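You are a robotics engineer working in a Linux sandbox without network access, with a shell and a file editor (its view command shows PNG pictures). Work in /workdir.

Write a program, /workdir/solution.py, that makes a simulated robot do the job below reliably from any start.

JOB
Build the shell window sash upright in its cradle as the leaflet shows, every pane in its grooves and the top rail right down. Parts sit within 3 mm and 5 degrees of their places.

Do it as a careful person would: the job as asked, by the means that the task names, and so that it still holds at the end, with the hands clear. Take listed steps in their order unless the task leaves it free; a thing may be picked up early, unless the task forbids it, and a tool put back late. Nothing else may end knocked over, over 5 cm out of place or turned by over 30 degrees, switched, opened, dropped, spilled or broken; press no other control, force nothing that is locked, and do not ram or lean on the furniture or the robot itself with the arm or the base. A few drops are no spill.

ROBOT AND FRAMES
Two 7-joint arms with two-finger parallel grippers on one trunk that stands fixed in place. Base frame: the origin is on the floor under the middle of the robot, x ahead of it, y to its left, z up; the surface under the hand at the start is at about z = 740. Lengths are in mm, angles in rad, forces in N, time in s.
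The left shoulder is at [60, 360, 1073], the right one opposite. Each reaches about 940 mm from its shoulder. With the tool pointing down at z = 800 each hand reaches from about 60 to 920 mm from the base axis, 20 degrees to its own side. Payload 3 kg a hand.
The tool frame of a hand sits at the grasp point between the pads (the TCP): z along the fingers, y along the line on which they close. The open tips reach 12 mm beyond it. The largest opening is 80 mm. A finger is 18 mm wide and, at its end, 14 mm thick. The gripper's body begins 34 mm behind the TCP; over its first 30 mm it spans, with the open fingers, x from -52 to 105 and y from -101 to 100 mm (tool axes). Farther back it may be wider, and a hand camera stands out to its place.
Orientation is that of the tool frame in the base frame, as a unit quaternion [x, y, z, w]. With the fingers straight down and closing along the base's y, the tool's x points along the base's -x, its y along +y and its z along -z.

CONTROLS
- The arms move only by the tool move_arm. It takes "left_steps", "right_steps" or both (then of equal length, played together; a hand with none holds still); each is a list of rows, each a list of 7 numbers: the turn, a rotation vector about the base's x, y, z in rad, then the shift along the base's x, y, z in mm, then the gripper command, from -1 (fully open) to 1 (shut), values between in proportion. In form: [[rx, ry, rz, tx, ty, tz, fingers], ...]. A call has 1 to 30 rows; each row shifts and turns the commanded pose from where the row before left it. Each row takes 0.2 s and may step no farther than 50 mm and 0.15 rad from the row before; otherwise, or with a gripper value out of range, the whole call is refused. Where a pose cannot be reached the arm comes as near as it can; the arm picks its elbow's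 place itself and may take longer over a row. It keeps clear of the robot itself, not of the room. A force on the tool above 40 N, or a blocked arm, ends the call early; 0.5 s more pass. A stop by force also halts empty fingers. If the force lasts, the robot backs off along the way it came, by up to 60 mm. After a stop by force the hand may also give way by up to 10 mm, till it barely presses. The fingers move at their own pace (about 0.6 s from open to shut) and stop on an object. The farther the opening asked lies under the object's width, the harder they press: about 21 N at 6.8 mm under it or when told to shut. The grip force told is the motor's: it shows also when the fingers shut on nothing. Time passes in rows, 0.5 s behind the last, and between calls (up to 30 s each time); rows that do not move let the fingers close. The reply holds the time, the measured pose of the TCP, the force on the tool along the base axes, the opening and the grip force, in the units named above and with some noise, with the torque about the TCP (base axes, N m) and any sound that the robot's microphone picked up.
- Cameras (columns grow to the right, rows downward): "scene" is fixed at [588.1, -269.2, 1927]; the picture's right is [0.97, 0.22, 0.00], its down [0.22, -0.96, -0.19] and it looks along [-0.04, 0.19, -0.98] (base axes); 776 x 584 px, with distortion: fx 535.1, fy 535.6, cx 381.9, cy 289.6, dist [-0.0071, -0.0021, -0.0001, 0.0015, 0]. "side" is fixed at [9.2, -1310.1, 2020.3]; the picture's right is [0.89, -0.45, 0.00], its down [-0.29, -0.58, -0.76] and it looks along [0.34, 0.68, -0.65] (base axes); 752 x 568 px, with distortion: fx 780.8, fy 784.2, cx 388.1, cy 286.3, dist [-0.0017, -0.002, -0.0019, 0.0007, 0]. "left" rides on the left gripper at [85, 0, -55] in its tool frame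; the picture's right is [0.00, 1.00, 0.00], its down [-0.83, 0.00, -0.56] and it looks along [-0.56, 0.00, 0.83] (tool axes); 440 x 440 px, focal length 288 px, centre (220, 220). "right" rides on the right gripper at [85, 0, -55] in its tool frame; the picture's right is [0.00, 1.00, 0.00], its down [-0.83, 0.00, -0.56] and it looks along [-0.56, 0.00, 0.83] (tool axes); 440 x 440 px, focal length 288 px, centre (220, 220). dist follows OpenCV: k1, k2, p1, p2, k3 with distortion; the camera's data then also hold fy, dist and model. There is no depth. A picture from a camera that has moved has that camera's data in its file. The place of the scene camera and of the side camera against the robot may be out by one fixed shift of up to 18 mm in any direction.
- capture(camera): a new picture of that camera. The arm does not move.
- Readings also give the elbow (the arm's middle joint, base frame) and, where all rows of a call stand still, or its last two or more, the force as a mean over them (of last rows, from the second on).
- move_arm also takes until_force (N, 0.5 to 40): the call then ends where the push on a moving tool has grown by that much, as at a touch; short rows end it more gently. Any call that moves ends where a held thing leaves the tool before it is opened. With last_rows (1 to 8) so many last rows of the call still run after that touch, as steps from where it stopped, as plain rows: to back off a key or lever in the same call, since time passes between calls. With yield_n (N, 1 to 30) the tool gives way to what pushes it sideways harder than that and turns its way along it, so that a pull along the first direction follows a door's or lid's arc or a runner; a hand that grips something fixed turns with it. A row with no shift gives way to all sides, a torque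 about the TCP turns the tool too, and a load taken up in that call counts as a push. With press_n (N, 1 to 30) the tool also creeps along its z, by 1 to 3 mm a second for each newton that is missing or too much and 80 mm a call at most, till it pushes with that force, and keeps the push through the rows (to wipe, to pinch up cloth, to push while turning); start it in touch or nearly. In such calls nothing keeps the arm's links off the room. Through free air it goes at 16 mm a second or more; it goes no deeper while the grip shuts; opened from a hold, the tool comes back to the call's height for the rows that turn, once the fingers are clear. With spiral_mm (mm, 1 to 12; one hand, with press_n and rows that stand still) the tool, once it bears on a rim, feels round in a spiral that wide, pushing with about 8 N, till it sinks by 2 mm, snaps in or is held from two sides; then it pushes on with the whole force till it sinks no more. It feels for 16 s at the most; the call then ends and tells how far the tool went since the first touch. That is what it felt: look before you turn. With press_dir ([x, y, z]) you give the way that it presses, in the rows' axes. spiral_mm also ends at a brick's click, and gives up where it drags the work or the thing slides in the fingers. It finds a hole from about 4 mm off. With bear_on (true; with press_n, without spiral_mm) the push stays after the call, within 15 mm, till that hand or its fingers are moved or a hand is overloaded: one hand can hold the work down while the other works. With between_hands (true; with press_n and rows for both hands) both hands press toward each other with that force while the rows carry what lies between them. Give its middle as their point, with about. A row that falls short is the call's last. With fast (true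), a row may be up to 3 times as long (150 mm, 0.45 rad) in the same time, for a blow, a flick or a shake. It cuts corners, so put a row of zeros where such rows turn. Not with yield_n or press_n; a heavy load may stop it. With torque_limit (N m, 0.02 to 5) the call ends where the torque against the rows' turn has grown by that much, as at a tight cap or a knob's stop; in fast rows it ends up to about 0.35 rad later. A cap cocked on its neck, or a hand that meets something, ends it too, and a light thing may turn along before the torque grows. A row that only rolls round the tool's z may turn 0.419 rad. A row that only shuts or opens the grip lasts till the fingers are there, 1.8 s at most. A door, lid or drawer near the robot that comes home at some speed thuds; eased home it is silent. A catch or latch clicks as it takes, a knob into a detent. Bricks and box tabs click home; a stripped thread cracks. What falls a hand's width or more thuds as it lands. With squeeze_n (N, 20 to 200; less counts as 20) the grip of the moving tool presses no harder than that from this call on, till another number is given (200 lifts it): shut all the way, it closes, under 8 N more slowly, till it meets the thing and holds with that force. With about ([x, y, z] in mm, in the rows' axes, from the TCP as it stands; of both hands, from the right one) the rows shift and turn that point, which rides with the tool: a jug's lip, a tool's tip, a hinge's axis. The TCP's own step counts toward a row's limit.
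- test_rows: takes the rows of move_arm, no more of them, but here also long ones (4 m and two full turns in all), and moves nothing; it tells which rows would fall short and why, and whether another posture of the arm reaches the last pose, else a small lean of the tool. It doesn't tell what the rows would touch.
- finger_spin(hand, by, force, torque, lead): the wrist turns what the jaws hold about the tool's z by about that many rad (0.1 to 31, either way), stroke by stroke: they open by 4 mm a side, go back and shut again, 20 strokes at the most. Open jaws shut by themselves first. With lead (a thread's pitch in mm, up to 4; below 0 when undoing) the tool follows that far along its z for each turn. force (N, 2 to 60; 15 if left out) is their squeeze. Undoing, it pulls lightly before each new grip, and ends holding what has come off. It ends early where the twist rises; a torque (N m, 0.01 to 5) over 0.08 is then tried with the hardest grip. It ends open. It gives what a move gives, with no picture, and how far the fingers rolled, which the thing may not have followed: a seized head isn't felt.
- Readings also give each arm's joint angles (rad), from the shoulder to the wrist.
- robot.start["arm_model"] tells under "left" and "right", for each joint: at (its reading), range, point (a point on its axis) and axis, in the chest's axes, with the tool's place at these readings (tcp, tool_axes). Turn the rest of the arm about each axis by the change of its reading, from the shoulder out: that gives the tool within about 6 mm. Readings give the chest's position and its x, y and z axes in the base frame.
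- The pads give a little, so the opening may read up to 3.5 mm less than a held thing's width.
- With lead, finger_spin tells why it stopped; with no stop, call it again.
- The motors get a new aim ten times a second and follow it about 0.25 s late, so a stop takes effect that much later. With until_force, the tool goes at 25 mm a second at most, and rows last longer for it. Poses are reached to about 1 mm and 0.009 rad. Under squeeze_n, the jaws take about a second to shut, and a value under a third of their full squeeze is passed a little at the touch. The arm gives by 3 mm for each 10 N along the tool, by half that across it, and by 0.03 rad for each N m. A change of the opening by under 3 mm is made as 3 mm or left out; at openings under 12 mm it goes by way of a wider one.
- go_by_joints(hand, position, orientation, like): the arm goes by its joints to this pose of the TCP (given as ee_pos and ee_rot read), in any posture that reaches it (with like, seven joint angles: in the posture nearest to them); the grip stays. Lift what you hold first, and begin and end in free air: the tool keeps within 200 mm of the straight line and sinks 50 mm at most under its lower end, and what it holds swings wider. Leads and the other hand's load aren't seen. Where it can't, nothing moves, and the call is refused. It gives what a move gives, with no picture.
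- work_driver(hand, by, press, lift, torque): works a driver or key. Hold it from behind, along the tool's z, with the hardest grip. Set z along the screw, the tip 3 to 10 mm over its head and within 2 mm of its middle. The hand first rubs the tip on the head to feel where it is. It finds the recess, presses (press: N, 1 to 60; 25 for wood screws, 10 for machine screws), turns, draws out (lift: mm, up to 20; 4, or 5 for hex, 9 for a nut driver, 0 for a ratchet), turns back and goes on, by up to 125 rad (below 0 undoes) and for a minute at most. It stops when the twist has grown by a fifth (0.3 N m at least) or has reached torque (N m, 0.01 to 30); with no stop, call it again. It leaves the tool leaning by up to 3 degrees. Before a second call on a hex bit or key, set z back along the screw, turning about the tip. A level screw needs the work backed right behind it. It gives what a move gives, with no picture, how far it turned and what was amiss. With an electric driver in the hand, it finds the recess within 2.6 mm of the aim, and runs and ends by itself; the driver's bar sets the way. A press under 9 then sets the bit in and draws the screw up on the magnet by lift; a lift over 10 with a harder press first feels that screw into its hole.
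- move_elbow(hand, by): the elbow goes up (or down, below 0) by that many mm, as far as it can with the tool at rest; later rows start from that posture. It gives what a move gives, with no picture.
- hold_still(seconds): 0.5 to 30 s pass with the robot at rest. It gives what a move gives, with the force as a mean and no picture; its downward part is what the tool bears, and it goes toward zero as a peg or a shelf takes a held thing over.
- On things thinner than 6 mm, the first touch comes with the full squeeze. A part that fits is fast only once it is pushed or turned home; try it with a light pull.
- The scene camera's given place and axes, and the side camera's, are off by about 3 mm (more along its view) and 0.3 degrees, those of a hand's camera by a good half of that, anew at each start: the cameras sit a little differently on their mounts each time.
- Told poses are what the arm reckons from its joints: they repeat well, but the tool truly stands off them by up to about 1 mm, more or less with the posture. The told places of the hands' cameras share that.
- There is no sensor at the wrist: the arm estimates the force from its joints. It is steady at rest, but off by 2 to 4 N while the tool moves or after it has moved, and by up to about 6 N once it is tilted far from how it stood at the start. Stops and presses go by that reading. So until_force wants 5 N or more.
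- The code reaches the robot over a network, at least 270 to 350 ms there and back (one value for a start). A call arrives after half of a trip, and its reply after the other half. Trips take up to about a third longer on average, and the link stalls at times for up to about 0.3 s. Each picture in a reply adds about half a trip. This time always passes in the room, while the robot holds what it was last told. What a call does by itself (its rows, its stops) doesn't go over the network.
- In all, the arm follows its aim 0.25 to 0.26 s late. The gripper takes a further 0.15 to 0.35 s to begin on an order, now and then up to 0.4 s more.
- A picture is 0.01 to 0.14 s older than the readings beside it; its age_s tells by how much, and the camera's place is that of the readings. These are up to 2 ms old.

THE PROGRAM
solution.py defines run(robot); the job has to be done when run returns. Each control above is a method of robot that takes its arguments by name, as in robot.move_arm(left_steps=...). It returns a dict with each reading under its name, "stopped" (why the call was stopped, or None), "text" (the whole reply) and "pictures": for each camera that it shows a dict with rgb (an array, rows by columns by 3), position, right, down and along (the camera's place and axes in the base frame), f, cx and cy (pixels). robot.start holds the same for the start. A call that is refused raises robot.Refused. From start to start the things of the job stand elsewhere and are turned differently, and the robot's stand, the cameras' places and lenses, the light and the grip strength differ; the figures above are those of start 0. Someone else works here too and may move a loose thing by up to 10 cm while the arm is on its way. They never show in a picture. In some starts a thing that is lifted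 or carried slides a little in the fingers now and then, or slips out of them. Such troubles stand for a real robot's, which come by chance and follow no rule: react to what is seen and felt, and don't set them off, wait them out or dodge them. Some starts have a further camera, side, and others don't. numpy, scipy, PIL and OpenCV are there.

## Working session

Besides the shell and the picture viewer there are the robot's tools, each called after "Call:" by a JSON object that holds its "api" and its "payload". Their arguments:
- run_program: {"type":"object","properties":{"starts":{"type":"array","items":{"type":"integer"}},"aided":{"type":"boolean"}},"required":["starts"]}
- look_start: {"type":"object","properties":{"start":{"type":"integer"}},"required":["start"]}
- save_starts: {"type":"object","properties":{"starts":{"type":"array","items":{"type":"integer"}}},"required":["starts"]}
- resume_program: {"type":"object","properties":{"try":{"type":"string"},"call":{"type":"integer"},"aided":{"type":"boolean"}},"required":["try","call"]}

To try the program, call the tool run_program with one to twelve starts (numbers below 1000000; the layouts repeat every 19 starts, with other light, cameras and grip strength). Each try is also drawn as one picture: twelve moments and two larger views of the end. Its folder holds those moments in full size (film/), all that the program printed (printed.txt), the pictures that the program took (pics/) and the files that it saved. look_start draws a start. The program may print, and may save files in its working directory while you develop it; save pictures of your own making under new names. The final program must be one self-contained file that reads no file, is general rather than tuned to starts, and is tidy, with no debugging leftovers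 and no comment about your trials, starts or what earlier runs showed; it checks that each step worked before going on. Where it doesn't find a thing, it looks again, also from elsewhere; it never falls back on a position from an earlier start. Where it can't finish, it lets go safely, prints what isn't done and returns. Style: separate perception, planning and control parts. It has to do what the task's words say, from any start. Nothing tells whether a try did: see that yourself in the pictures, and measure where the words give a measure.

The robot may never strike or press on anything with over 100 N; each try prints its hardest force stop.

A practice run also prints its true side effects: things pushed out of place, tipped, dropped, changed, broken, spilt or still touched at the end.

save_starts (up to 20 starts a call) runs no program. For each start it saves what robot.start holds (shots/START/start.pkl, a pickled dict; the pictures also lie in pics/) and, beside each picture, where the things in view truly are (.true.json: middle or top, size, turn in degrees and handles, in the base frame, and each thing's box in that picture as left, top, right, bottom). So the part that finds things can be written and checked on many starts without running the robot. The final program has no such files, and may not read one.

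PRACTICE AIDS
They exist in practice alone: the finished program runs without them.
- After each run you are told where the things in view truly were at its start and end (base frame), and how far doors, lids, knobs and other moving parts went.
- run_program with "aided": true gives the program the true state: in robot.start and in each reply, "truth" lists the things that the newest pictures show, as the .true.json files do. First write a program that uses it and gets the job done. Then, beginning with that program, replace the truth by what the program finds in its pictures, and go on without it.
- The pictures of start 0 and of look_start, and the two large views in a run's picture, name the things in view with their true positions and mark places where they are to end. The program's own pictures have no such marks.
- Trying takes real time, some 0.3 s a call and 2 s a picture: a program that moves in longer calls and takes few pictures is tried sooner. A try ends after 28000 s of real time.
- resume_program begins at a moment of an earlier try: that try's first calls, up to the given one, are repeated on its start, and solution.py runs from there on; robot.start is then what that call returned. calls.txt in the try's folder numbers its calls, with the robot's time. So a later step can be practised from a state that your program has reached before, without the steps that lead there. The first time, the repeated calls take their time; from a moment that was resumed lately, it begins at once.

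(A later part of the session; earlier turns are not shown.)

```bash
cd /workdir; for s in 115 120; do echo "--- $s"; grep -v 'until_force\| sash v\|fit inspect\|fit fit_held\|watch' runs/041_start$s/log.txt | cut -c1-200 | grep -B5 -A6 'PRINT the fingers'; done; for s in 111 112 113 114 115 116 117 118 119 120 121 122; do echo $s $(grep -c 'pane v2' runs/041_start$s/log.txt) $(grep -c PRESS runs/041_start$s/log.txt) $(grep -c 'feel 12' runs/041_start$s/log.txt) $(tail -1 runs/041_start$s/log.txt); done
```

```text
--- 115
[58 t163] stock rack[584. 419. 740.] stile[ 416. -253.  753.] stile[ 651. -311.  753.] mullion[ 784. -358.  748.] mullion[ 725. -290.  748.] bar[844. 329. 747.] bar[780. 233. 747.] bar[472. 216. 747.]
[58 t163] == stile 1 right from [ 415.9 -252.9  753. ] tilt 45 cost 0.7 lift 0.0 open 52 cpu 38 wall 380
[60 t169]  fit find_again stile v1 0.99/0.96/0.83/479 [-1.  -0.3 -0.1] [ 0.  -0.   0.1] 
[62 t173]  feel 9 [-0.9  0.  24.6] [-0.4  0.3  0.1] F [-2.9, -0.7, 1.2]
[63 t174]  feel 9 [-0.6 -0.5 24.8] [-0.3  0.2  0. ] F [-1.8, -0.9, 1.8]
[65 t177] PRINT the fingers met something on the way to a stile
[67 t181] stock rack[584. 419. 740.] stile[ 652. -312.  753.] mullion[ 784. -358.  748.] mullion[ 726. -291.  748.] bar[844. 329. 747.] bar[780. 233. 747.] bar[472. 216. 747.] bar[ 853. -280.  747.] r
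[67 t181] == stile 1 right from [ 652.5 -312.4  753. ] tilt 45 cost 0.5 lift 0.0 open 52 cpu 39 wall 412
[70 t190]  fit find_again stile v1 1.00/0.98/0.84/472 [-1.6  0.6 -0.1] [ 0.  -0.   0.1] 
[72 t195]  feel 9 [-0.2  0.3 -0.7] [ 0.3 -0.1 -0. ] F [-4.0, -1.4, -0.3]
[73 t196]  fingers 26.0 37.9
[78 t213]  feel 12 [-0.3 -0.   1.1] [ 0.3 -0.1 -0.1] F [1.6, -1.0, 2.9]
--- 120
[51 t148]  feel 8 [-0.2 -0.4  0.6] [-0.1  0.5 -0.2] F [0.3, -2.6, 1.0]
[53 t150] == stile 1 right from [ 534.2 -477.6  753. ] tilt 45 cost 1.8 lift 0.0 open 52 cpu 34 wall 442
[55 t155]  fit find_again stile v1 1.00/0.96/0.84/472 [-0.8  0.1  0.2] [-0. -0.  0.] 
[57 t160]  feel 9 [0.  0.  0.1] [-0.2 -0.  -0.2] F [-2.8, 0.6, -0.3]
[58 t162]  fingers 0.0 16.2
[60 t165] PRINT the fingers closed amiss at a stile
[64 t178] stock rack[524. 267. 740.] stile[ 401. -394.  753.] mullion[ 679. -449.  748.] mullion[ 778. -367.  748.] mullion[ 733. -441.  748.] bar[739. -63. 747.] bar[ 738. -150.  747.] bar[ 774. -230
[64 t178] == stile 1 right from [ 487.  -536.1  753. ] tilt 33 cost 5.3 lift 0.0 open 52 cpu 38 wall 487
[66 t183]  fit find_again stile v1 1.00/0.98/0.85/510 [-0.4  0.6  0.2] [ 0. -0. -0.] 
[68 t188]  feel 9 [ 0.  -0.1  0.3] [-0.1 -0.2 -0.1] F [-1.4, 1.3, -0.6]
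[69 t190]  fingers 26.0 22.2
[75 t209]  feel 12 [0.  0.3 1.3] [ 0.1 -0.1  0.1] F [-1.5, 0.1, 1.8]
111 0 0 20 [383 t1054] end wall 2889
112 0 0 20 [368 t975] end wall 2679
113 0 0 20 [408 t1160] end wall 3146
114 0 0 21 [374 t1039] end wall 2943
115 0 0 19 [370 t1027] end wall 2738
116 9 0 19 [357 t957] end wall 2600
117 0 0 22 [364 t998] end wall 2912
118 0 0 20 [353 t968] end wall 2686
119 0 0 24 [450 t1317] end wall 3512
120 0 0 19 [379 t1045] end wall 2956
121 0 0 21 [406 t1132] end wall 3077
122 0 0 19 [375 t1061] end wall 2910
```

```bash
cd /workdir; cat src/00_head.py src/10_geometry.py
```

```text
"""Builds the shell window sash in its cradle.

The order is the leaflet's: bottom rail, stiles, mullions, lower panes, short
bars, upper panes, top rail.  Lengths are in mm, angles in rad, and a pose is
a 4 x 4 matrix.  The parts of the file:

  geometry    poses, and the shapes of the parts and of the hand
  perception  finds things in pictures and fits their shapes to edges
  planning    arm kinematics, clearance, grips and paths
  control     moves the arms and works through the job, checking each step
"""
import collections
import functools
import itertools

import cv2
import numpy as np
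from scipy.spatial import ConvexHull, cKDTree
from scipy.spatial.transform import Rotation


# =============================================================================
# Geometry
# =============================================================================

TABLE = 740.0
SIGNS = (-1, 1)
deg = np.radians
norm = np.linalg.norm


def shift(x=0.0, y=0.0, z=0.0):
    pose = np.eye(4)
    pose[:3, 3] = x, y, z
    return pose


def turn(x=0.0, y=0.0, z=0.0):
    """The pose that turns by this rotation vector."""
    pose = np.eye(4)
    pose[:3, :3] = cv2.Rodrigues(np.array([x, y, z], float))[0]
    return pose


def twist(six):
    return shift(*six[:3]) @ turn(*six[3:])


def inverse(pose):
    back = np.eye(4)
    back[:3, :3] = pose[:3, :3].T
    back[:3, 3] = -pose[:3, :3].T @ pose[:3, 3]
    return back


def apply(pose, points):
    return np.asarray(points, float) @ pose[:3, :3].T + pose[:3, 3]


def rotvec(matrix):
    return cv2.Rodrigues(np.ascontiguousarray(matrix[:3, :3]))[0].ravel()


def difference(pose, other):
    """Shift and turn from one pose to the other, in the first one's axes."""
    step = inverse(pose) @ other
    return np.r_[step[:3, 3], rotvec(step)]


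def heading(pose):
    return np.arctan2(pose[1, 0], pose[0, 0])


def wrap(angle):
    return (angle + np.pi) % (2 * np.pi) - np.pi


def roll_of(pose):
    return np.arctan2(pose[2, 1], pose[2, 2])


def spot_of(pose):
    """The level pose on the table under a pose."""
    return shift(*pose[:2, 3], TABLE) @ turn(z=heading(pose))


def moved_to(pose, x=None, y=None, z=None):
    pose = pose.copy()
    pose[:3, 3] = [old if new is None else new for old, new in zip(pose[:3, 3], (x, y, z))]
    return pose


def raised(pose, by):
    return shift(z=by) @ pose


DOWN = np.diag([-1.0, 1.0, -1.0, 1.0])
HALF_TURN = turn(z=np.pi)


def corners(xs, ys, zs):
    return np.array(list(itertools.product(xs, ys, zs)), float)


def box(x, y, z):
    return corners((-x, x), (-y, y), (-z, z))


def column(radius, zs):
    return [(radius * np.cos(a), radius * np.sin(a), z) for a in (np.arange(8) + 0.5) * np.pi / 4 for z in zs]


def chain(points):
    return list(zip(points[:-1], points[1:]))


def ring(points):
    return chain(list(points) + [points[0]])


def rectangle(xs, ys, z):
    return ring([(xs[0], ys[0], z), (xs[1], ys[0], z), (xs[1], ys[1], z), (xs[0], ys[1], z)])


def mirrored(things, axes):
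    """The point lists together with their mirror images along the named axes."""
    things = [np.array(thing, float) for thing in things]
    for name in axes:
        flip = np.array([-1.0 if name == axis else 1.0 for axis in "xyz"])
        things += [thing * flip for thing in things]
    return things


def box_edges(xs, ys, zs):
    posts = [((x, y, zs[0]), (x, y, zs[1])) for x in xs for y in ys]
    return rectangle(xs, ys, zs[0]) + rectangle(xs, ys, zs[1]) + posts


class Shape:
    """A thing as convex solids (its bulk) and line segments (its visible edges)."""

    def __init__(self, solids, edges=(), spacing=1.2):
        self.solids = [np.array(solid, float) for solid in solids]
        self.planes = [np.unique(ConvexHull(solid).equations.round(6), axis=0) for solid in self.solids]
        self.corners = np.vstack(self.solids)
        self.low, self.high = self.corners.min(0), self.corners.max(0)
        points, tangents = [np.zeros((0, 3))], [np.zeros((0, 3))]
        for start, end in np.array(edges, float):
            length = norm(end - start)
            count = max(1, int(length / spacing))
            points.append(start + np.outer((np.arange(count) + 0.5) / count, end - start))
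            tangents.append(np.tile((end - start) / length, (count, 1)))
        self.points, self.tangents = np.vstack(points), np.vstack(tangents)

    @classmethod
    def joined(cls, members):
        """One shape made of several (shape, pose)."""
        whole = cls([apply(pose, solid) for shape, pose in members for solid in shape.solids])
        whole.points = np.vstack([apply(pose, shape.points) for shape, pose in members])
        whole.tangents = np.vstack([shape.tangents @ pose[:3, :3].T for shape, pose in members])
        return whole

    def skin(self):
        """Points spread over the surface, finer on a small thing than on a large one."""
        spacing = np.clip(np.sort(self.high - self.low)[1] / 20, 4.0, 12.0)
        points = []
        for solid in self.solids:
            for a, b, c in solid[ConvexHull(solid).simplices]:
                for u in np.linspace(0, 1, int(max(norm(b - a), norm(c - a)) / spacing * 1.5) + 2):
                    count = int(u * norm(c - b) / spacing * 1.5) + 2
                    points.append(np.linspace(a + u * (b - a), a + u * (c - a), count))
        points = np.vstack([self.corners] + points)
        return points[np.unique(np.floor(points / spacing), axis=0, return_index=True)[1]]

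    def laid(self, floor, roll):
        """The shape's pose when it is rolled about its x and set on a floor frame."""
        return floor @ shift(z=-apply(turn(x=roll), self.corners)[:, 2].min()) @ turn(x=roll)

    def apart(self, pose, other):
        """How far its corners shift, along any axis, from one pose to the other."""
        return np.abs(apply(pose, self.corners) - apply(other, self.corners)).max()

    def distance(self, points):
        """About how far points, given in the shape's frame, lie outside it."""
        return np.min([(p[:, :3] @ points.T + p[:, 3:]).max(0) for p in self.planes], axis=0)

    def hides(self, eye, points):
        """Which of the points lie behind the shape as seen from the eye."""
        hidden = np.zeros(len(points), bool)
        rays = points - eye
        for planes in self.planes:
            height = planes[:, :3] @ eye + planes[:, 3] + 0.08
            slope = rays @ planes[:, :3].T
            slope[np.abs(slope) < 1e-9] = 1e-9
            meet = -height / slope
            enter = np.where(slope < 0, meet, 0).max(1)
            leave = np.where(slope > 0, meet, 1).min(1)
            hidden |= np.maximum(enter, 0) < np.minimum(leave, 1)
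        return hidden


# A wooden part's frame: x along it, y across its grooves, z out of a grooved face.
RAIL_HALF = (176.0, 13.0, 14.0)
UPRIGHT_HALF = 93.5
SHOULDER = 66.4
PANE_HALF = 33.0
SLOTS = (-157.0, -76.0, 0.0, 76.0, 157.0)


def rail_shape(mullion=76.0, stile=157.0, short=4.7, long=9.7, across=6.1, mouth=2.55):
    x, y, z = RAIL_HALF
    stops = [short, mullion - short, mullion + short, stile - long, stile + long, x]
    edges = [((0, y, z), (x, y, z)), ((x, y, 0), (x, y, z)), ((x, mouth, z), (x, y, z))]
    edges += [((a, mouth, z), (b, mouth, z)) for a, b in zip(stops[::2], stops[1::2])]
    edges += [((a, across, z), (b, across, z)) for a, b in zip([0] + stops[1:-1:2], stops[::2])]
    edges += [((a, mouth, z), (a, across, z)) for a in stops[:-1]]
    return Shape([box(x, y, z)], mirrored(edges, "xyz"), 1.5)


def upright_shape(y, z, tenon_z, grooves, tenon_y=6.05, taper=6.0, lead=2.4, groove=1.6, flare=3.7):
    neck, tip_y, tip_z = UPRIGHT_HALF - taper, tenon_y - lead, tenon_z - lead
    edges = chain([(0, y, z), (SHOULDER, y, z), (SHOULDER, y, 0)])
    edges += chain([(SHOULDER, tenon_y, tenon_z), (neck, tenon_y, tenon_z), (UPRIGHT_HALF, tip_y, tip_z)])
    edges += chain([(UPRIGHT_HALF, 0, tip_z), (UPRIGHT_HALF, tip_y, tip_z), (UPRIGHT_HALF, tip_y, 0)])
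    grooved = chain([(0, groove, z), (SHOULDER - 7, groove, z), (SHOULDER, flare, z), (SHOULDER, y, z)])
    plain = [((SHOULDER, 0, -z), (SHOULDER, y, -z))]
    faces = mirrored(grooved, "xyz") if grooves == 2 else mirrored(grooved + plain, "xy")
    core = np.vstack([box(neck, tenon_y, tenon_z), box(UPRIGHT_HALF, tip_y, tip_z)])
    return Shape([box(SHOULDER, y, z), core], mirrored(edges, "xyz") + faces)


def bar_shape(x=29.7, y=10.0, z=7.0, mouth=2.6):
    edges = chain([(0, y, z), (x, y, z), (x, y, 0)]) + chain([(0, mouth, z), (x, mouth, z), (x, y, z)])
    return Shape([box(x, y, z), box(32.6, 1.0, 3.5)], mirrored(edges, "xyz"), 0.9)


def pane_shape(half, y=0.0, clip=1.6):
    """A pane's frame: x and z along its edges, y out of its face.  Only from close by does it show two outlines."""
    outline = np.array([(0, y, half), (half - clip, y, half), (half, y, half - clip), (half, y, 0)])
    return Shape([np.vstack(mirrored([outline + (0, 0.05, 0)], "xyz"))], mirrored(chain(outline), "xyz" if y else "xz"))


def cradle_shape(x=198.5, y=42.5, floor=15.0, top=35.0, stop=176.6, cheek=115.4, gap=13.3, outer=30.0, lead=3.0):
    """The cradle's frame: on the table under its middle, x along it."""
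    edges = chain([(0, y, floor), (x, y, floor), (x, 0, floor)]) + chain([(0, y, 0), (x, y, 0), (x, 0, 0)])
    edges += [((x, y, 0), (x, y, floor))]
    edges += chain([(x, 0, top), (x, outer, top), (stop + lead, outer, top), (stop + lead, 0, top)])
    edges += rectangle((cheek, stop), (gap + lead, outer), top)
    edges += chain([(x, outer, top), (x, outer, floor), (cheek, outer, floor), (cheek, outer, top)])
    edges += chain([(cheek, outer, floor), (cheek, gap, floor), (cheek, gap, top - 5), (stop, gap, top - 5)])
    cheeks = np.vstack([corners((cheek, stop), (gap, outer), (floor, top - 5)),
                        corners((cheek, stop), (gap + lead, outer), (top,))])
    ends = np.vstack([corners((stop, x), (-outer, outer), (floor, top - 5)),
                      corners((stop + lead, x), (-outer, outer), (top,))])
    solids = [corners((-x, x), (-y, y), (0, floor))] + mirrored([cheeks], "xy") + mirrored([ends], "x")
    return Shape(solids, mirrored(edges, "xy"), 1.5)


def rack_shape(x=91.0, y=106.5, top=22.3):
    """The rack's frame: on the table under its middle, x along its slots."""
    spans = (-x, x), (-y, y), (0, top)
    return Shape([corners(*spans)], box_edges(*spans), 2.0)


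def leaflet_shape(y=210.0, foot=195.0, lean=149.0, low=9.0, top=268.0):
    """The leaflet's frame: on the table under the middle of its lower edge, x away from the robot."""
    board = [(0, -y, low), (0, y, low), (lean, y, top), (lean, -y, top)]
    solids = [np.vstack([board, np.add(board, (4, 0, -2))]), corners((0, foot), (-y, y), (0, 4))]
    return Shape(solids, ring(board), 4.0)


SHAPES = {
    "rail": rail_shape(),
    "stile": upright_shape(13.0, 13.0, 9.7, grooves=1),
    "mullion": upright_shape(10.0, 8.0, 4.7, grooves=2),
    "bar": bar_shape(),
    "pane": pane_shape(PANE_HALF + 0.3),
    "cradle": cradle_shape(),
    "rack": rack_shape(),
    "leaflet": leaflet_shape(),
    "margin": Shape([corners((-900, -600), (-380, 330), (0, 50))]),
}
TABLE_END = Shape([box(0.01, 0.01, 0.01)], [((-110, 0, 0), (110, 0, 0))], 3.0)
PANE_CLOSE_UP = pane_shape(PANE_HALF - 0.2, 0.6)
PANE_IN_GLARE = pane_shape(PANE_HALF + 1.3)  # a bright thing looks larger than it is
RACK_SLOTS = [shift(x, y, 6.0 + PANE_HALF) for x in (-44, 44) for y in (-84, -28, 28, 84)]


class Thing:
    """A part or a fixture, where it is believed to be."""

    def __init__(self, kind, pose):
        self.kind, self.shape, self.pose = kind, SHAPES[kind], pose

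    @property
    def centre(self):
        return self.pose[:3, 3]

    @property
    def top(self):
        return apply(self.pose, self.shape.corners)[:, 2].max()

    @property
    def floor(self):
        """The frame that a lying part rests on: under its middle, x along it, y level."""
        frame = moved_to(spot_of(self.pose) @ turn(y=-np.arcsin(self.pose[2, 0])), *self.centre)
        return frame @ shift(z=apply(inverse(frame) @ self.pose, self.shape.corners)[:, 2].min())

    @property
    def flat(self):
        """The nearest pose in which the part lies flat on the table."""
        return self.shape.laid(spot_of(self.pose), np.round(roll_of(self.pose) / deg(90)) * deg(90))

    @property
    def lies_flat(self):
        return self.shape.apart(self.pose, self.flat) < 2.5

    @property
    def on_its_side(self):
        return abs(self.flat[2, 2]) < 0.5

    @property
    def racked(self):
        """Whether it is a pane that stands upright, as it only does in a slot."""
        return self.kind == "pane" and abs(self.pose[2, 1]) < 0.1

    @property
    def fallen(self):
        return self.kind == "pane" and not self.racked

    @property
    def perched(self):
        """Whether it is a pane that lies level on top of something."""
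        return self.kind == "pane" and abs(self.pose[2, 1]) > 0.997 and self.centre[2] > TABLE + 10


def facing_out(pane):
    """A fallen pane's pose with its z toward the edge to take it by: the highest, or else the leftmost."""
    return max((pane @ turn(y=deg(by)) for by in (0, 90, 180, 270)), key=lambda pose: pose[2, 2] + 0.3 * pose[1, 2])


def screens_of(things, but=None):
    return [(thing.shape, thing.pose) for thing in things if thing is not but]


def finger_solids(opening):
    """Both fingers in the tool frame, a little oversized."""
    inner = opening / 2
    tip = np.vstack([corners((-9.5, 9.5), (inner, inner + 14), (-5.5, 10)),
                     corners((-7.5, 7.5), (inner, inner + 14), (12.2,))])
    stem = np.vstack([corners((-10, 10), (inner + 6, inner + 14), (-5,)),
                      corners((-11, 11), (inner + 12, inner + 27), (-16, -36))])
    root = corners((-11, 11), (inner, inner + 27), (-21, -36))
    return mirrored([tip, stem, root], "y")


@functools.lru_cache(maxsize=None)
def fingers_shape(opening):
    return Shape(finger_solids(opening))


@functools.lru_cache(maxsize=None)
def hand_shape(opening):
    """The gripper with its fingers, its camera and the wrist behind it, in the tool frame."""
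    body = np.vstack([corners((-22, 22), (-101, 101), (-34,)), corners((-33, 33), (-103, 103), (-90, -100))])
    plug = corners((-53, -27), (-17, 17), (-76, -37))
    camera = [(x, y, z) for x, z in ((73, -61), (97, -45), (113, -66), (88, -81)) for y in (-15, 15)]
    bracket = [(x, y, z) for x, z in ((85, -64), (90, -78), (30, -97), (30, -84)) for y in (-12, 12)]
    flange = corners((-35, 35), (-92, 102), (-100, -152))
    return Shape(finger_solids(opening) + [body, plug, camera, bracket, flange, column(54, (-100, -292))])
```

```bash
cd /workdir; cat src/21_find.py
```

```text
def camera_mount(picture, opening):
    """How a hand's camera sits off its told place, from where it sees the open fingers."""
    edges = np.array([
        [(10.86, 13.03, -4.01), (10.95, 12.88, 7.99)], [(11.03, 7.99, -3.99), (10.74, 8.02, 8.01)],
        [(7.78, 8.8, 11.0), (7.77, 12.5, 10.94)], [(7.65, 1.01, 10.75), (7.9, 7.5, 10.87)],
        [(-8.75, 0.51, -5.01), (-8.85, 6.5, -5.13)], [(8.0, 6.68, -6.84), (-8.0, 6.75, -6.75)],
        [(10.78, 13.99, -6.22), (11.81, 18.44, -14.23)], [(-6.73, 6.61, -6.33), (-7.14, 11.95, -16.35)],
        [(11.53, 5.72, -6.42), (11.6, 12.35, -16.42)]])
    fingers = Shape([box(0.01, 0.01, 0.01)], mirrored(edges + (0, opening / 2, 0), "y"), 0.7)
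    view = View(picture)
    fit = fit_shape(fingers, view.tool, (2, 2, 2, 0.15, 0.15, 0.15), [view])
    return inverse(CAMERA_IN_TOOL) @ inverse(fit.pose) @ view.tool @ CAMERA_IN_TOOL if fit.good() else np.eye(4)


# =============================================================================
# Perception: finding things on the table
# =============================================================================

WORK_AREA = (250.0, -720.0), (1020.0, 720.0)
CLEAR_RACK = 0.38
GROOVE_DIP = 0.9


def warmth(rgb):
    """High on the sash's wood, against the table and the grey fixtures."""
    return np.log(np.maximum(rgb[..., 0] - 0.6 * rgb[..., 1] - 0.4 * rgb[..., 2], 0) + 8)


def paleness(rgb):
    """High on the grey fixtures and the leaflet, against the table and the wood."""
    return np.log(np.maximum(rgb[..., 2] - 0.45 * rgb[..., 0], 0) + 8)


def colours(view, points):
    return view.sample(view.smooth, view.project(points)[None])[0]


def box_pairs(x, y):
    """Points just inside a rectangle's outline, and their partners just outside it."""
    inset = min(0.5 * y, 7.0)
    along = np.linspace(-1, 1, int(np.clip(x / 11, 4, 10))) * (x - 8)
    across = np.linspace(-1, 1, 3) * (y - inset)
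    inner = [(a, s * (y - inset)) for a in along for s in SIGNS] + [(s * (x - 7), a) for a in across for s in SIGNS]
    outer = [(a, s * (y + 8)) for a in along for s in SIGNS] + [(s * (x + 8), a) for a in across for s in SIGNS]
    return np.array([inner, outer])


class Chart:
    """One measure of colour from several views, laid onto a level plane."""

    CELL = 3.0

    def __init__(self, views, measure, area, z, screens=()):
        self.low = np.array(area[0], float)
        xs, ys = (np.arange(a, b, self.CELL) for a, b in zip(*area))
        self.points = np.stack([*np.meshgrid(xs, ys, indexing="ij"), np.full((len(xs), len(ys)), z)], -1)
        total, weight = np.zeros((2, len(xs), len(ys)))
        for view in views:
            rays, pixels = self.points - view.eye, view.project(self.points)
            trust = view.sample(view.clear(screens), pixels) * (rays @ view.pose[:3, 2] > 20)
            trust *= (rays[..., 2] / norm(rays, axis=2)) ** 6 * (view.focal[0] / rays[..., 2]) ** 4
            total += trust * view.sample(measure(cv2.GaussianBlur(view.rgb, (0, 0), 1.0)), pixels)
            weight += trust
        self.value = np.where(weight > 1e-5, total / (weight + 1e-12), np.nan).astype(np.float32)

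    def blank(self, thing, margin=4.0):
        """Forgets what lies within a thing's outline."""
        cells = (apply(thing.pose, thing.shape.corners)[:, 1::-1] - self.low[::-1]) / self.CELL
        outline = cv2.convexHull(np.rint(cells).astype(np.int32))
        mask = np.zeros(self.value.shape, np.uint8)
        cv2.fillConvexPoly(mask, outline, 1)
        cv2.polylines(mask, [outline], True, 1, int(2 * margin / self.CELL) + 1)
        self.value[mask > 0] = np.nan

    def outlines(self, pairs, headings, contrast, least=0.35):
        """Level poses at which the inner points of the pairs outshine the outer ones, best first."""
        pad = int(norm(pairs, axis=2).max() / self.CELL) + 2
        padded = np.pad(self.value / contrast, pad, constant_values=np.nan)
        rows, columns = self.value.shape
        best, best_heading = np.zeros((2, rows, columns), np.float32)
        for angle in headings:
            cells = np.rint(pairs @ turn(z=angle)[:2, :2].T / self.CELL).astype(int) + pad
            score = np.zeros_like(best)
            for (i, j), (k, m) in zip(*cells):
                step = padded[i:i + rows, j:j + columns] - padded[k:k + rows, m:m + columns]
                cv2.patchNaNs(step, 0.1)
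                score += np.tanh(step)
            best_heading[score > best] = angle
            best = np.maximum(best, score)
        peaks = np.argwhere((best >= cv2.dilate(best, np.ones((7, 7), np.uint8))) & (best > least * pairs.shape[1]))
        peaks = sorted(map(tuple, peaks), key=lambda cell: -best[cell])
        return [shift(*self.points[cell][:2], TABLE) @ turn(z=float(best_heading[cell])) for cell in peaks]


def level_sigma(pose, slide, spin, lift=0.5):
    """The sigma of a thing that rests on one face: it slides and spins only."""
    up = np.abs(pose[2, :3]) > 0.7
    return np.r_[np.where(up, lift, slide), np.where(up, spin, 0.1)]


def fit_rack(guess, slots, pane, views, screens, reach):
    """Fits the rack with panes in these slots.  Its grain shows faint edges everywhere, so the clearest fit wins."""
    shape = Shape.joined([(SHAPES["rack"], np.eye(4))] + [(pane, slot) for slot in slots])
    guesses = [guess @ shift(y=by) for by in np.arange(-reach, reach + 1, 7)]
    fits = [fit_shape(shape, one, (3, 3, 0.7, 0.25, 0.25, 1), views, screens) for one in guesses]
    return max(fits, key=lambda fit: fit.clarity)


def find_rack(views, slots, known, like=0.0):
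    """The best fit of the rack, which looks the same either way round, with a heading near the given one."""
    chart = Chart(views, paleness, WORK_AREA, TABLE + 13)
    for thing in known:
        chart.blank(thing)
    guesses = chart.outlines(box_pairs(90, 106), like + deg(np.arange(-90, 90, 3)), 0.4)[:3]
    fits = [fit_rack(guess, slots, SHAPES["pane"], views, screens_of(known), 21) for guess in guesses]
    return max(fits, key=lambda fit: fit.clarity * (fit.count > 100), default=Fit(None))


def find_fixtures(views):
    """The leaflet, the cradle and the full rack, as far as they are found."""
    chart = Chart(views, paleness, WORK_AREA, TABLE + 13)
    edge = np.linspace(-195, 195, 10)
    leaflet = np.array([[(9, y) for y in edge] + [(x, s * 198) for x in (8, 16, 24) for s in SIGNS],
                        [(-10, y) for y in edge] + [(x, s * 232) for x in (8, 16, 24) for s in SIGNS]])
    found = {}
    for kind, pairs, headings, contrast in (("leaflet", leaflet, np.arange(-20, 21, 2), 1.5),
                                            ("cradle", box_pairs(198, 42), np.arange(60, 121, 2), 0.4)):
        screens = screens_of(found.values())
        guesses = chart.outlines(pairs, deg(headings), contrast)[:3]
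        fits = [fit_shape(SHAPES[kind], guess, level_sigma(guess, 5, 1.5), views, screens) for guess in guesses]
        fit = max(fits, key=lambda one: one.support, default=None)
        if fit and fit.good(0.35):
            found[kind] = Thing(kind, spot_of(fit.pose))
            chart.blank(found[kind])
    fit = find_rack(views, RACK_SLOTS, list(found.values()))
    if fit.clarity > CLEAR_RACK:
        found["rack"] = Thing("rack", spot_of(fit.pose))
    return found


def find_table_end(view, start, screens):
    """The y of the table's left end: the first clear, straight edge left of a point; infinite if there is none."""
    guesses = [shift(*start) @ shift(y=by) for by in range(0, 500, 10)]
    fits = [fit_shape(TABLE_END, guess, (0, 4, 0, 0, 0, 1), [view], screens) for guess in guesses]
    least = max(0.4, 0.8 * max(fit.clarity for fit in fits if fit.count > 25 or not fit.clarity))
    return next((fit.pose[1, 3] for fit in fits if fit.count > 25 and fit.clarity > least), np.inf)


def groove_dip(shape, pose, views, screens):
    """How bright a part is along the middle of its z face, against the rest of that face; None if no view shows it."""
    along, dips = np.linspace(-1, 1, 30) * 0.85 * min(shape.high[0], 65), []
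    points = apply(pose, corners(along, np.linspace(-6, 6, 13), shape.high[2:]))
    for view in views:
        seen = view.sees(points, [(shape, pose)] + screens).reshape(30, 13).all(1)
        pixels = view.project(points).reshape(30, 13, 2)
        if seen.sum() > 8 and norm(pixels[15, 0] - pixels[15, -1]) > 5:
            profile = np.median(view.sample(view.smooth[..., 0], pixels)[seen], axis=0)
            dips.append(profile[3:-3].min() / min(profile[:4].max(), profile[-4:].max()))
    return min(dips, default=None)


def turned_to_groove(stile, view, screens):
    """The pose of a stile that lies on its side, from whether the flank in view has the groove."""
    for flank, other in itertools.permutations((stile.pose, stile.pose @ turn(x=np.pi))):
        dip = groove_dip(stile.shape, flank, [view], screens)
        if dip is not None:
            return flank if dip < GROOVE_DIP else other
    return None


def refit(part, views, screens, slide):
    """Fits a lying part near its pose: as level if it lies so, and else as lying anyhow."""
    spin = np.degrees(0.4 * slide / part.shape.high[0]) + 1
    sigma = (slide, slide, slide, 8, spin + 1, spin + 1)
    if part.lies_flat or part.perched:
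        sigma = level_sigma(part.pose, slide, spin, 1.5 if part.perched else 0.5)
    if part.kind == "pane":
        fits = [fit_shape(shape, part.pose, sigma, views, screens) for shape in (part.shape, PANE_IN_GLARE)]
        return max(fits, key=lambda fit: fit.clarity)
    return fit_along(part.shape, part.pose, sigma, views, screens)


def fit_lying(kind, floor, views, screens):
    """Fits a wooden part as lying on a floor frame, with a groove up or else any other face."""
    def rolled(roll):
        return refit(Thing(kind, SHAPES[kind].laid(floor, deg(roll))), views, screens, 4.0)

    fit = rolled(0)
    if (groove_dip(SHAPES[kind], fit.pose, views, screens) or 0) < GROOVE_DIP:
        return fit
    return max(rolled(180) if kind == "stile" else fit, rolled(90), key=lambda one: one.support)


def support_under(spot, half, things):
    """The floor frame on which a part over this spot would come to rest, given what lies there."""
    points = apply(inverse(spot), np.vstack([apply(thing.pose, thing.shape.skin) for thing in things]))
    along, up = np.vstack([points[(np.abs(points) < (*half, 75)).all(1), ::2], (-half[0], 0), (half[0], 0)]).T
    slopes = np.linspace(-1, 1, 101)
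    heights = (up - np.outer(slopes, along)).max(1)
    return spot @ shift(z=heights.min()) @ turn(y=-np.arctan(slopes[heights.argmin()]))


def overlaps(pose, other, half):
    along, across = np.abs((pose[:2, 3] - other[:2, 3]) @ turn(z=heading(other))[:2, :2])
    return along < 1.5 * half[0] and across < 14


def has_room(part, things):
    """Whether a part's pose keeps its axis out of the things."""
    axis = apply(part.pose, np.outer(np.linspace(-0.9, 0.9, 25), part.shape.high * (1, 0, 0)))
    return all(thing.shape.distance(apply(inverse(thing.pose), axis)).min() > 3 for thing in things)


def tall_screens(things):
    return screens_of(thing for thing in things if thing.top > TABLE + 60)


def find_wood(views, wanted, known, level=17.0):
    """Finds wooden parts of the wanted kinds (a list, with repeats) whose tops are about that far above the table.
    Returns each with the support of its fit."""
    wanted, found, raised_up = list(wanted), {}, level > 20
    chart = Chart(views, warmth, WORK_AREA, TABLE + level, tall_screens(known))
    for thing in known:
        if thing.top <= TABLE + 60 and not (raised_up and thing.kind in ("cradle", "rack")):
            chart.blank(thing, 0 if thing.kind in ("cradle", "rack") else 4)
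    for kinds, half, step in ((("rail",), (176, 13), 2), (("stile", "mullion"), (93, 11), 4), (("bar",), (30, 10), 12)):
        if not set(kinds) & set(wanted):
            continue
        tried, fits, most = [], [], sum(map(wanted.count, kinds)) + 2
        for spot in chart.outlines(box_pairs(*half), deg(np.arange(0, 180, step)), 0.6):
            if len(tried) < most and not any(overlaps(spot, other, half) for other in tried):
                tried.append(spot)
                floor = support_under(spot, half, known) if raised_up else spot
                screens = screens_of([*known, *found])
                fits += [(kind, fit_lying(kind, floor, views, screens)) for kind in kinds if kind in wanted]
        for kind, fit in sorted(fits, key=lambda pair: -pair[1].support):
            part = Thing(kind, fit.pose)
            if kind in wanted and fit.good(0.55, 20) and has_room(part, [*known, *found]):
                wanted.remove(kind)
                found[part] = fit.support
                chart.blank(part)
    return found


def outshines(pane, view, screens, end):
    """Along how much of its outline a pane at this pose is paler than what lies round it on the table."""
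    side = np.array([[(along, 0, PANE_HALF + by) for along in np.linspace(-27, 27, 10)] for by in (-4, 5)])
    inner, outer = np.concatenate([apply(pane @ turn(y=deg(by)), side) for by in (0, 90, 180, 270)], axis=1)
    seen = view.sees(inner, screens) & view.sees(outer, screens) & (outer[:, 1] < end - 3)
    return np.sum(seen & (paleness(colours(view, inner)) > paleness(colours(view, outer)) + 0.2)) / max(seen.sum(), 18)


def is_fallen_pane(pose, views, things, end):
    """Whether a pose is one in which a pane could lie, on the table or against a thing, and a view shows one there."""
    pane = Thing("pane", pose)
    points = apply(pose, pane.shape.skin)
    gap, lifted_gap = (min(thing.shape.distance(apply(inverse(thing.pose), some)).min() for thing in things)
                       for some in (points, points + (0, 0, 6)))
    rests = (pane.lies_flat or gap < 7) and lifted_gap > -5 and points[:, 2].min() > TABLE - 6
    apart = all(norm(thing.centre - pane.centre) > 22 for thing in things if thing.kind == "pane")
    return rests and apart and any(outshines(pose, view, screens_of(things), end) > 0.8 for view in views)


def find_panes(views, count, known, end):
    """Finds up to that many fallen panes, flat or leaning.  Returns each with the support of its fit."""
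    found, shape = {}, SHAPES["pane"]
    chart = Chart(views, paleness, WORK_AREA, TABLE + 10, tall_screens(known))
    for spot in chart.outlines(box_pairs(PANE_HALF - 3, PANE_HALF - 3), deg(np.arange(0, 90, 10)), 0.4)[:count + 5]:
        if len(found) < count:
            screens, near = screens_of([*known, *found]), [view for view in views if view.sees(spot[None, :3, 3])[0]]
            guesses = [shape.laid(spot, deg(90)), shape.laid(support_under(spot, (20, 20), known), deg(90))]
            guesses += [shape.laid(spot @ turn(z=deg(by)), deg(roll))
                        for by in (0, 90, 180, 270) for roll in (72, 54, 36)]
            fits = [refit(Thing("pane", guess), near, screens, 5.0) for guess in guesses]
            for fit in sorted(fits, key=lambda one: -one.clarity - 0.1 * (one in fits[:2])):
                if fit.good(0.6, 25) and is_fallen_pane(fit.pose, near, [*known, *found], end):
                    found[Thing("pane", facing_out(fit.pose))] = fit.support
                    break
    return found
```

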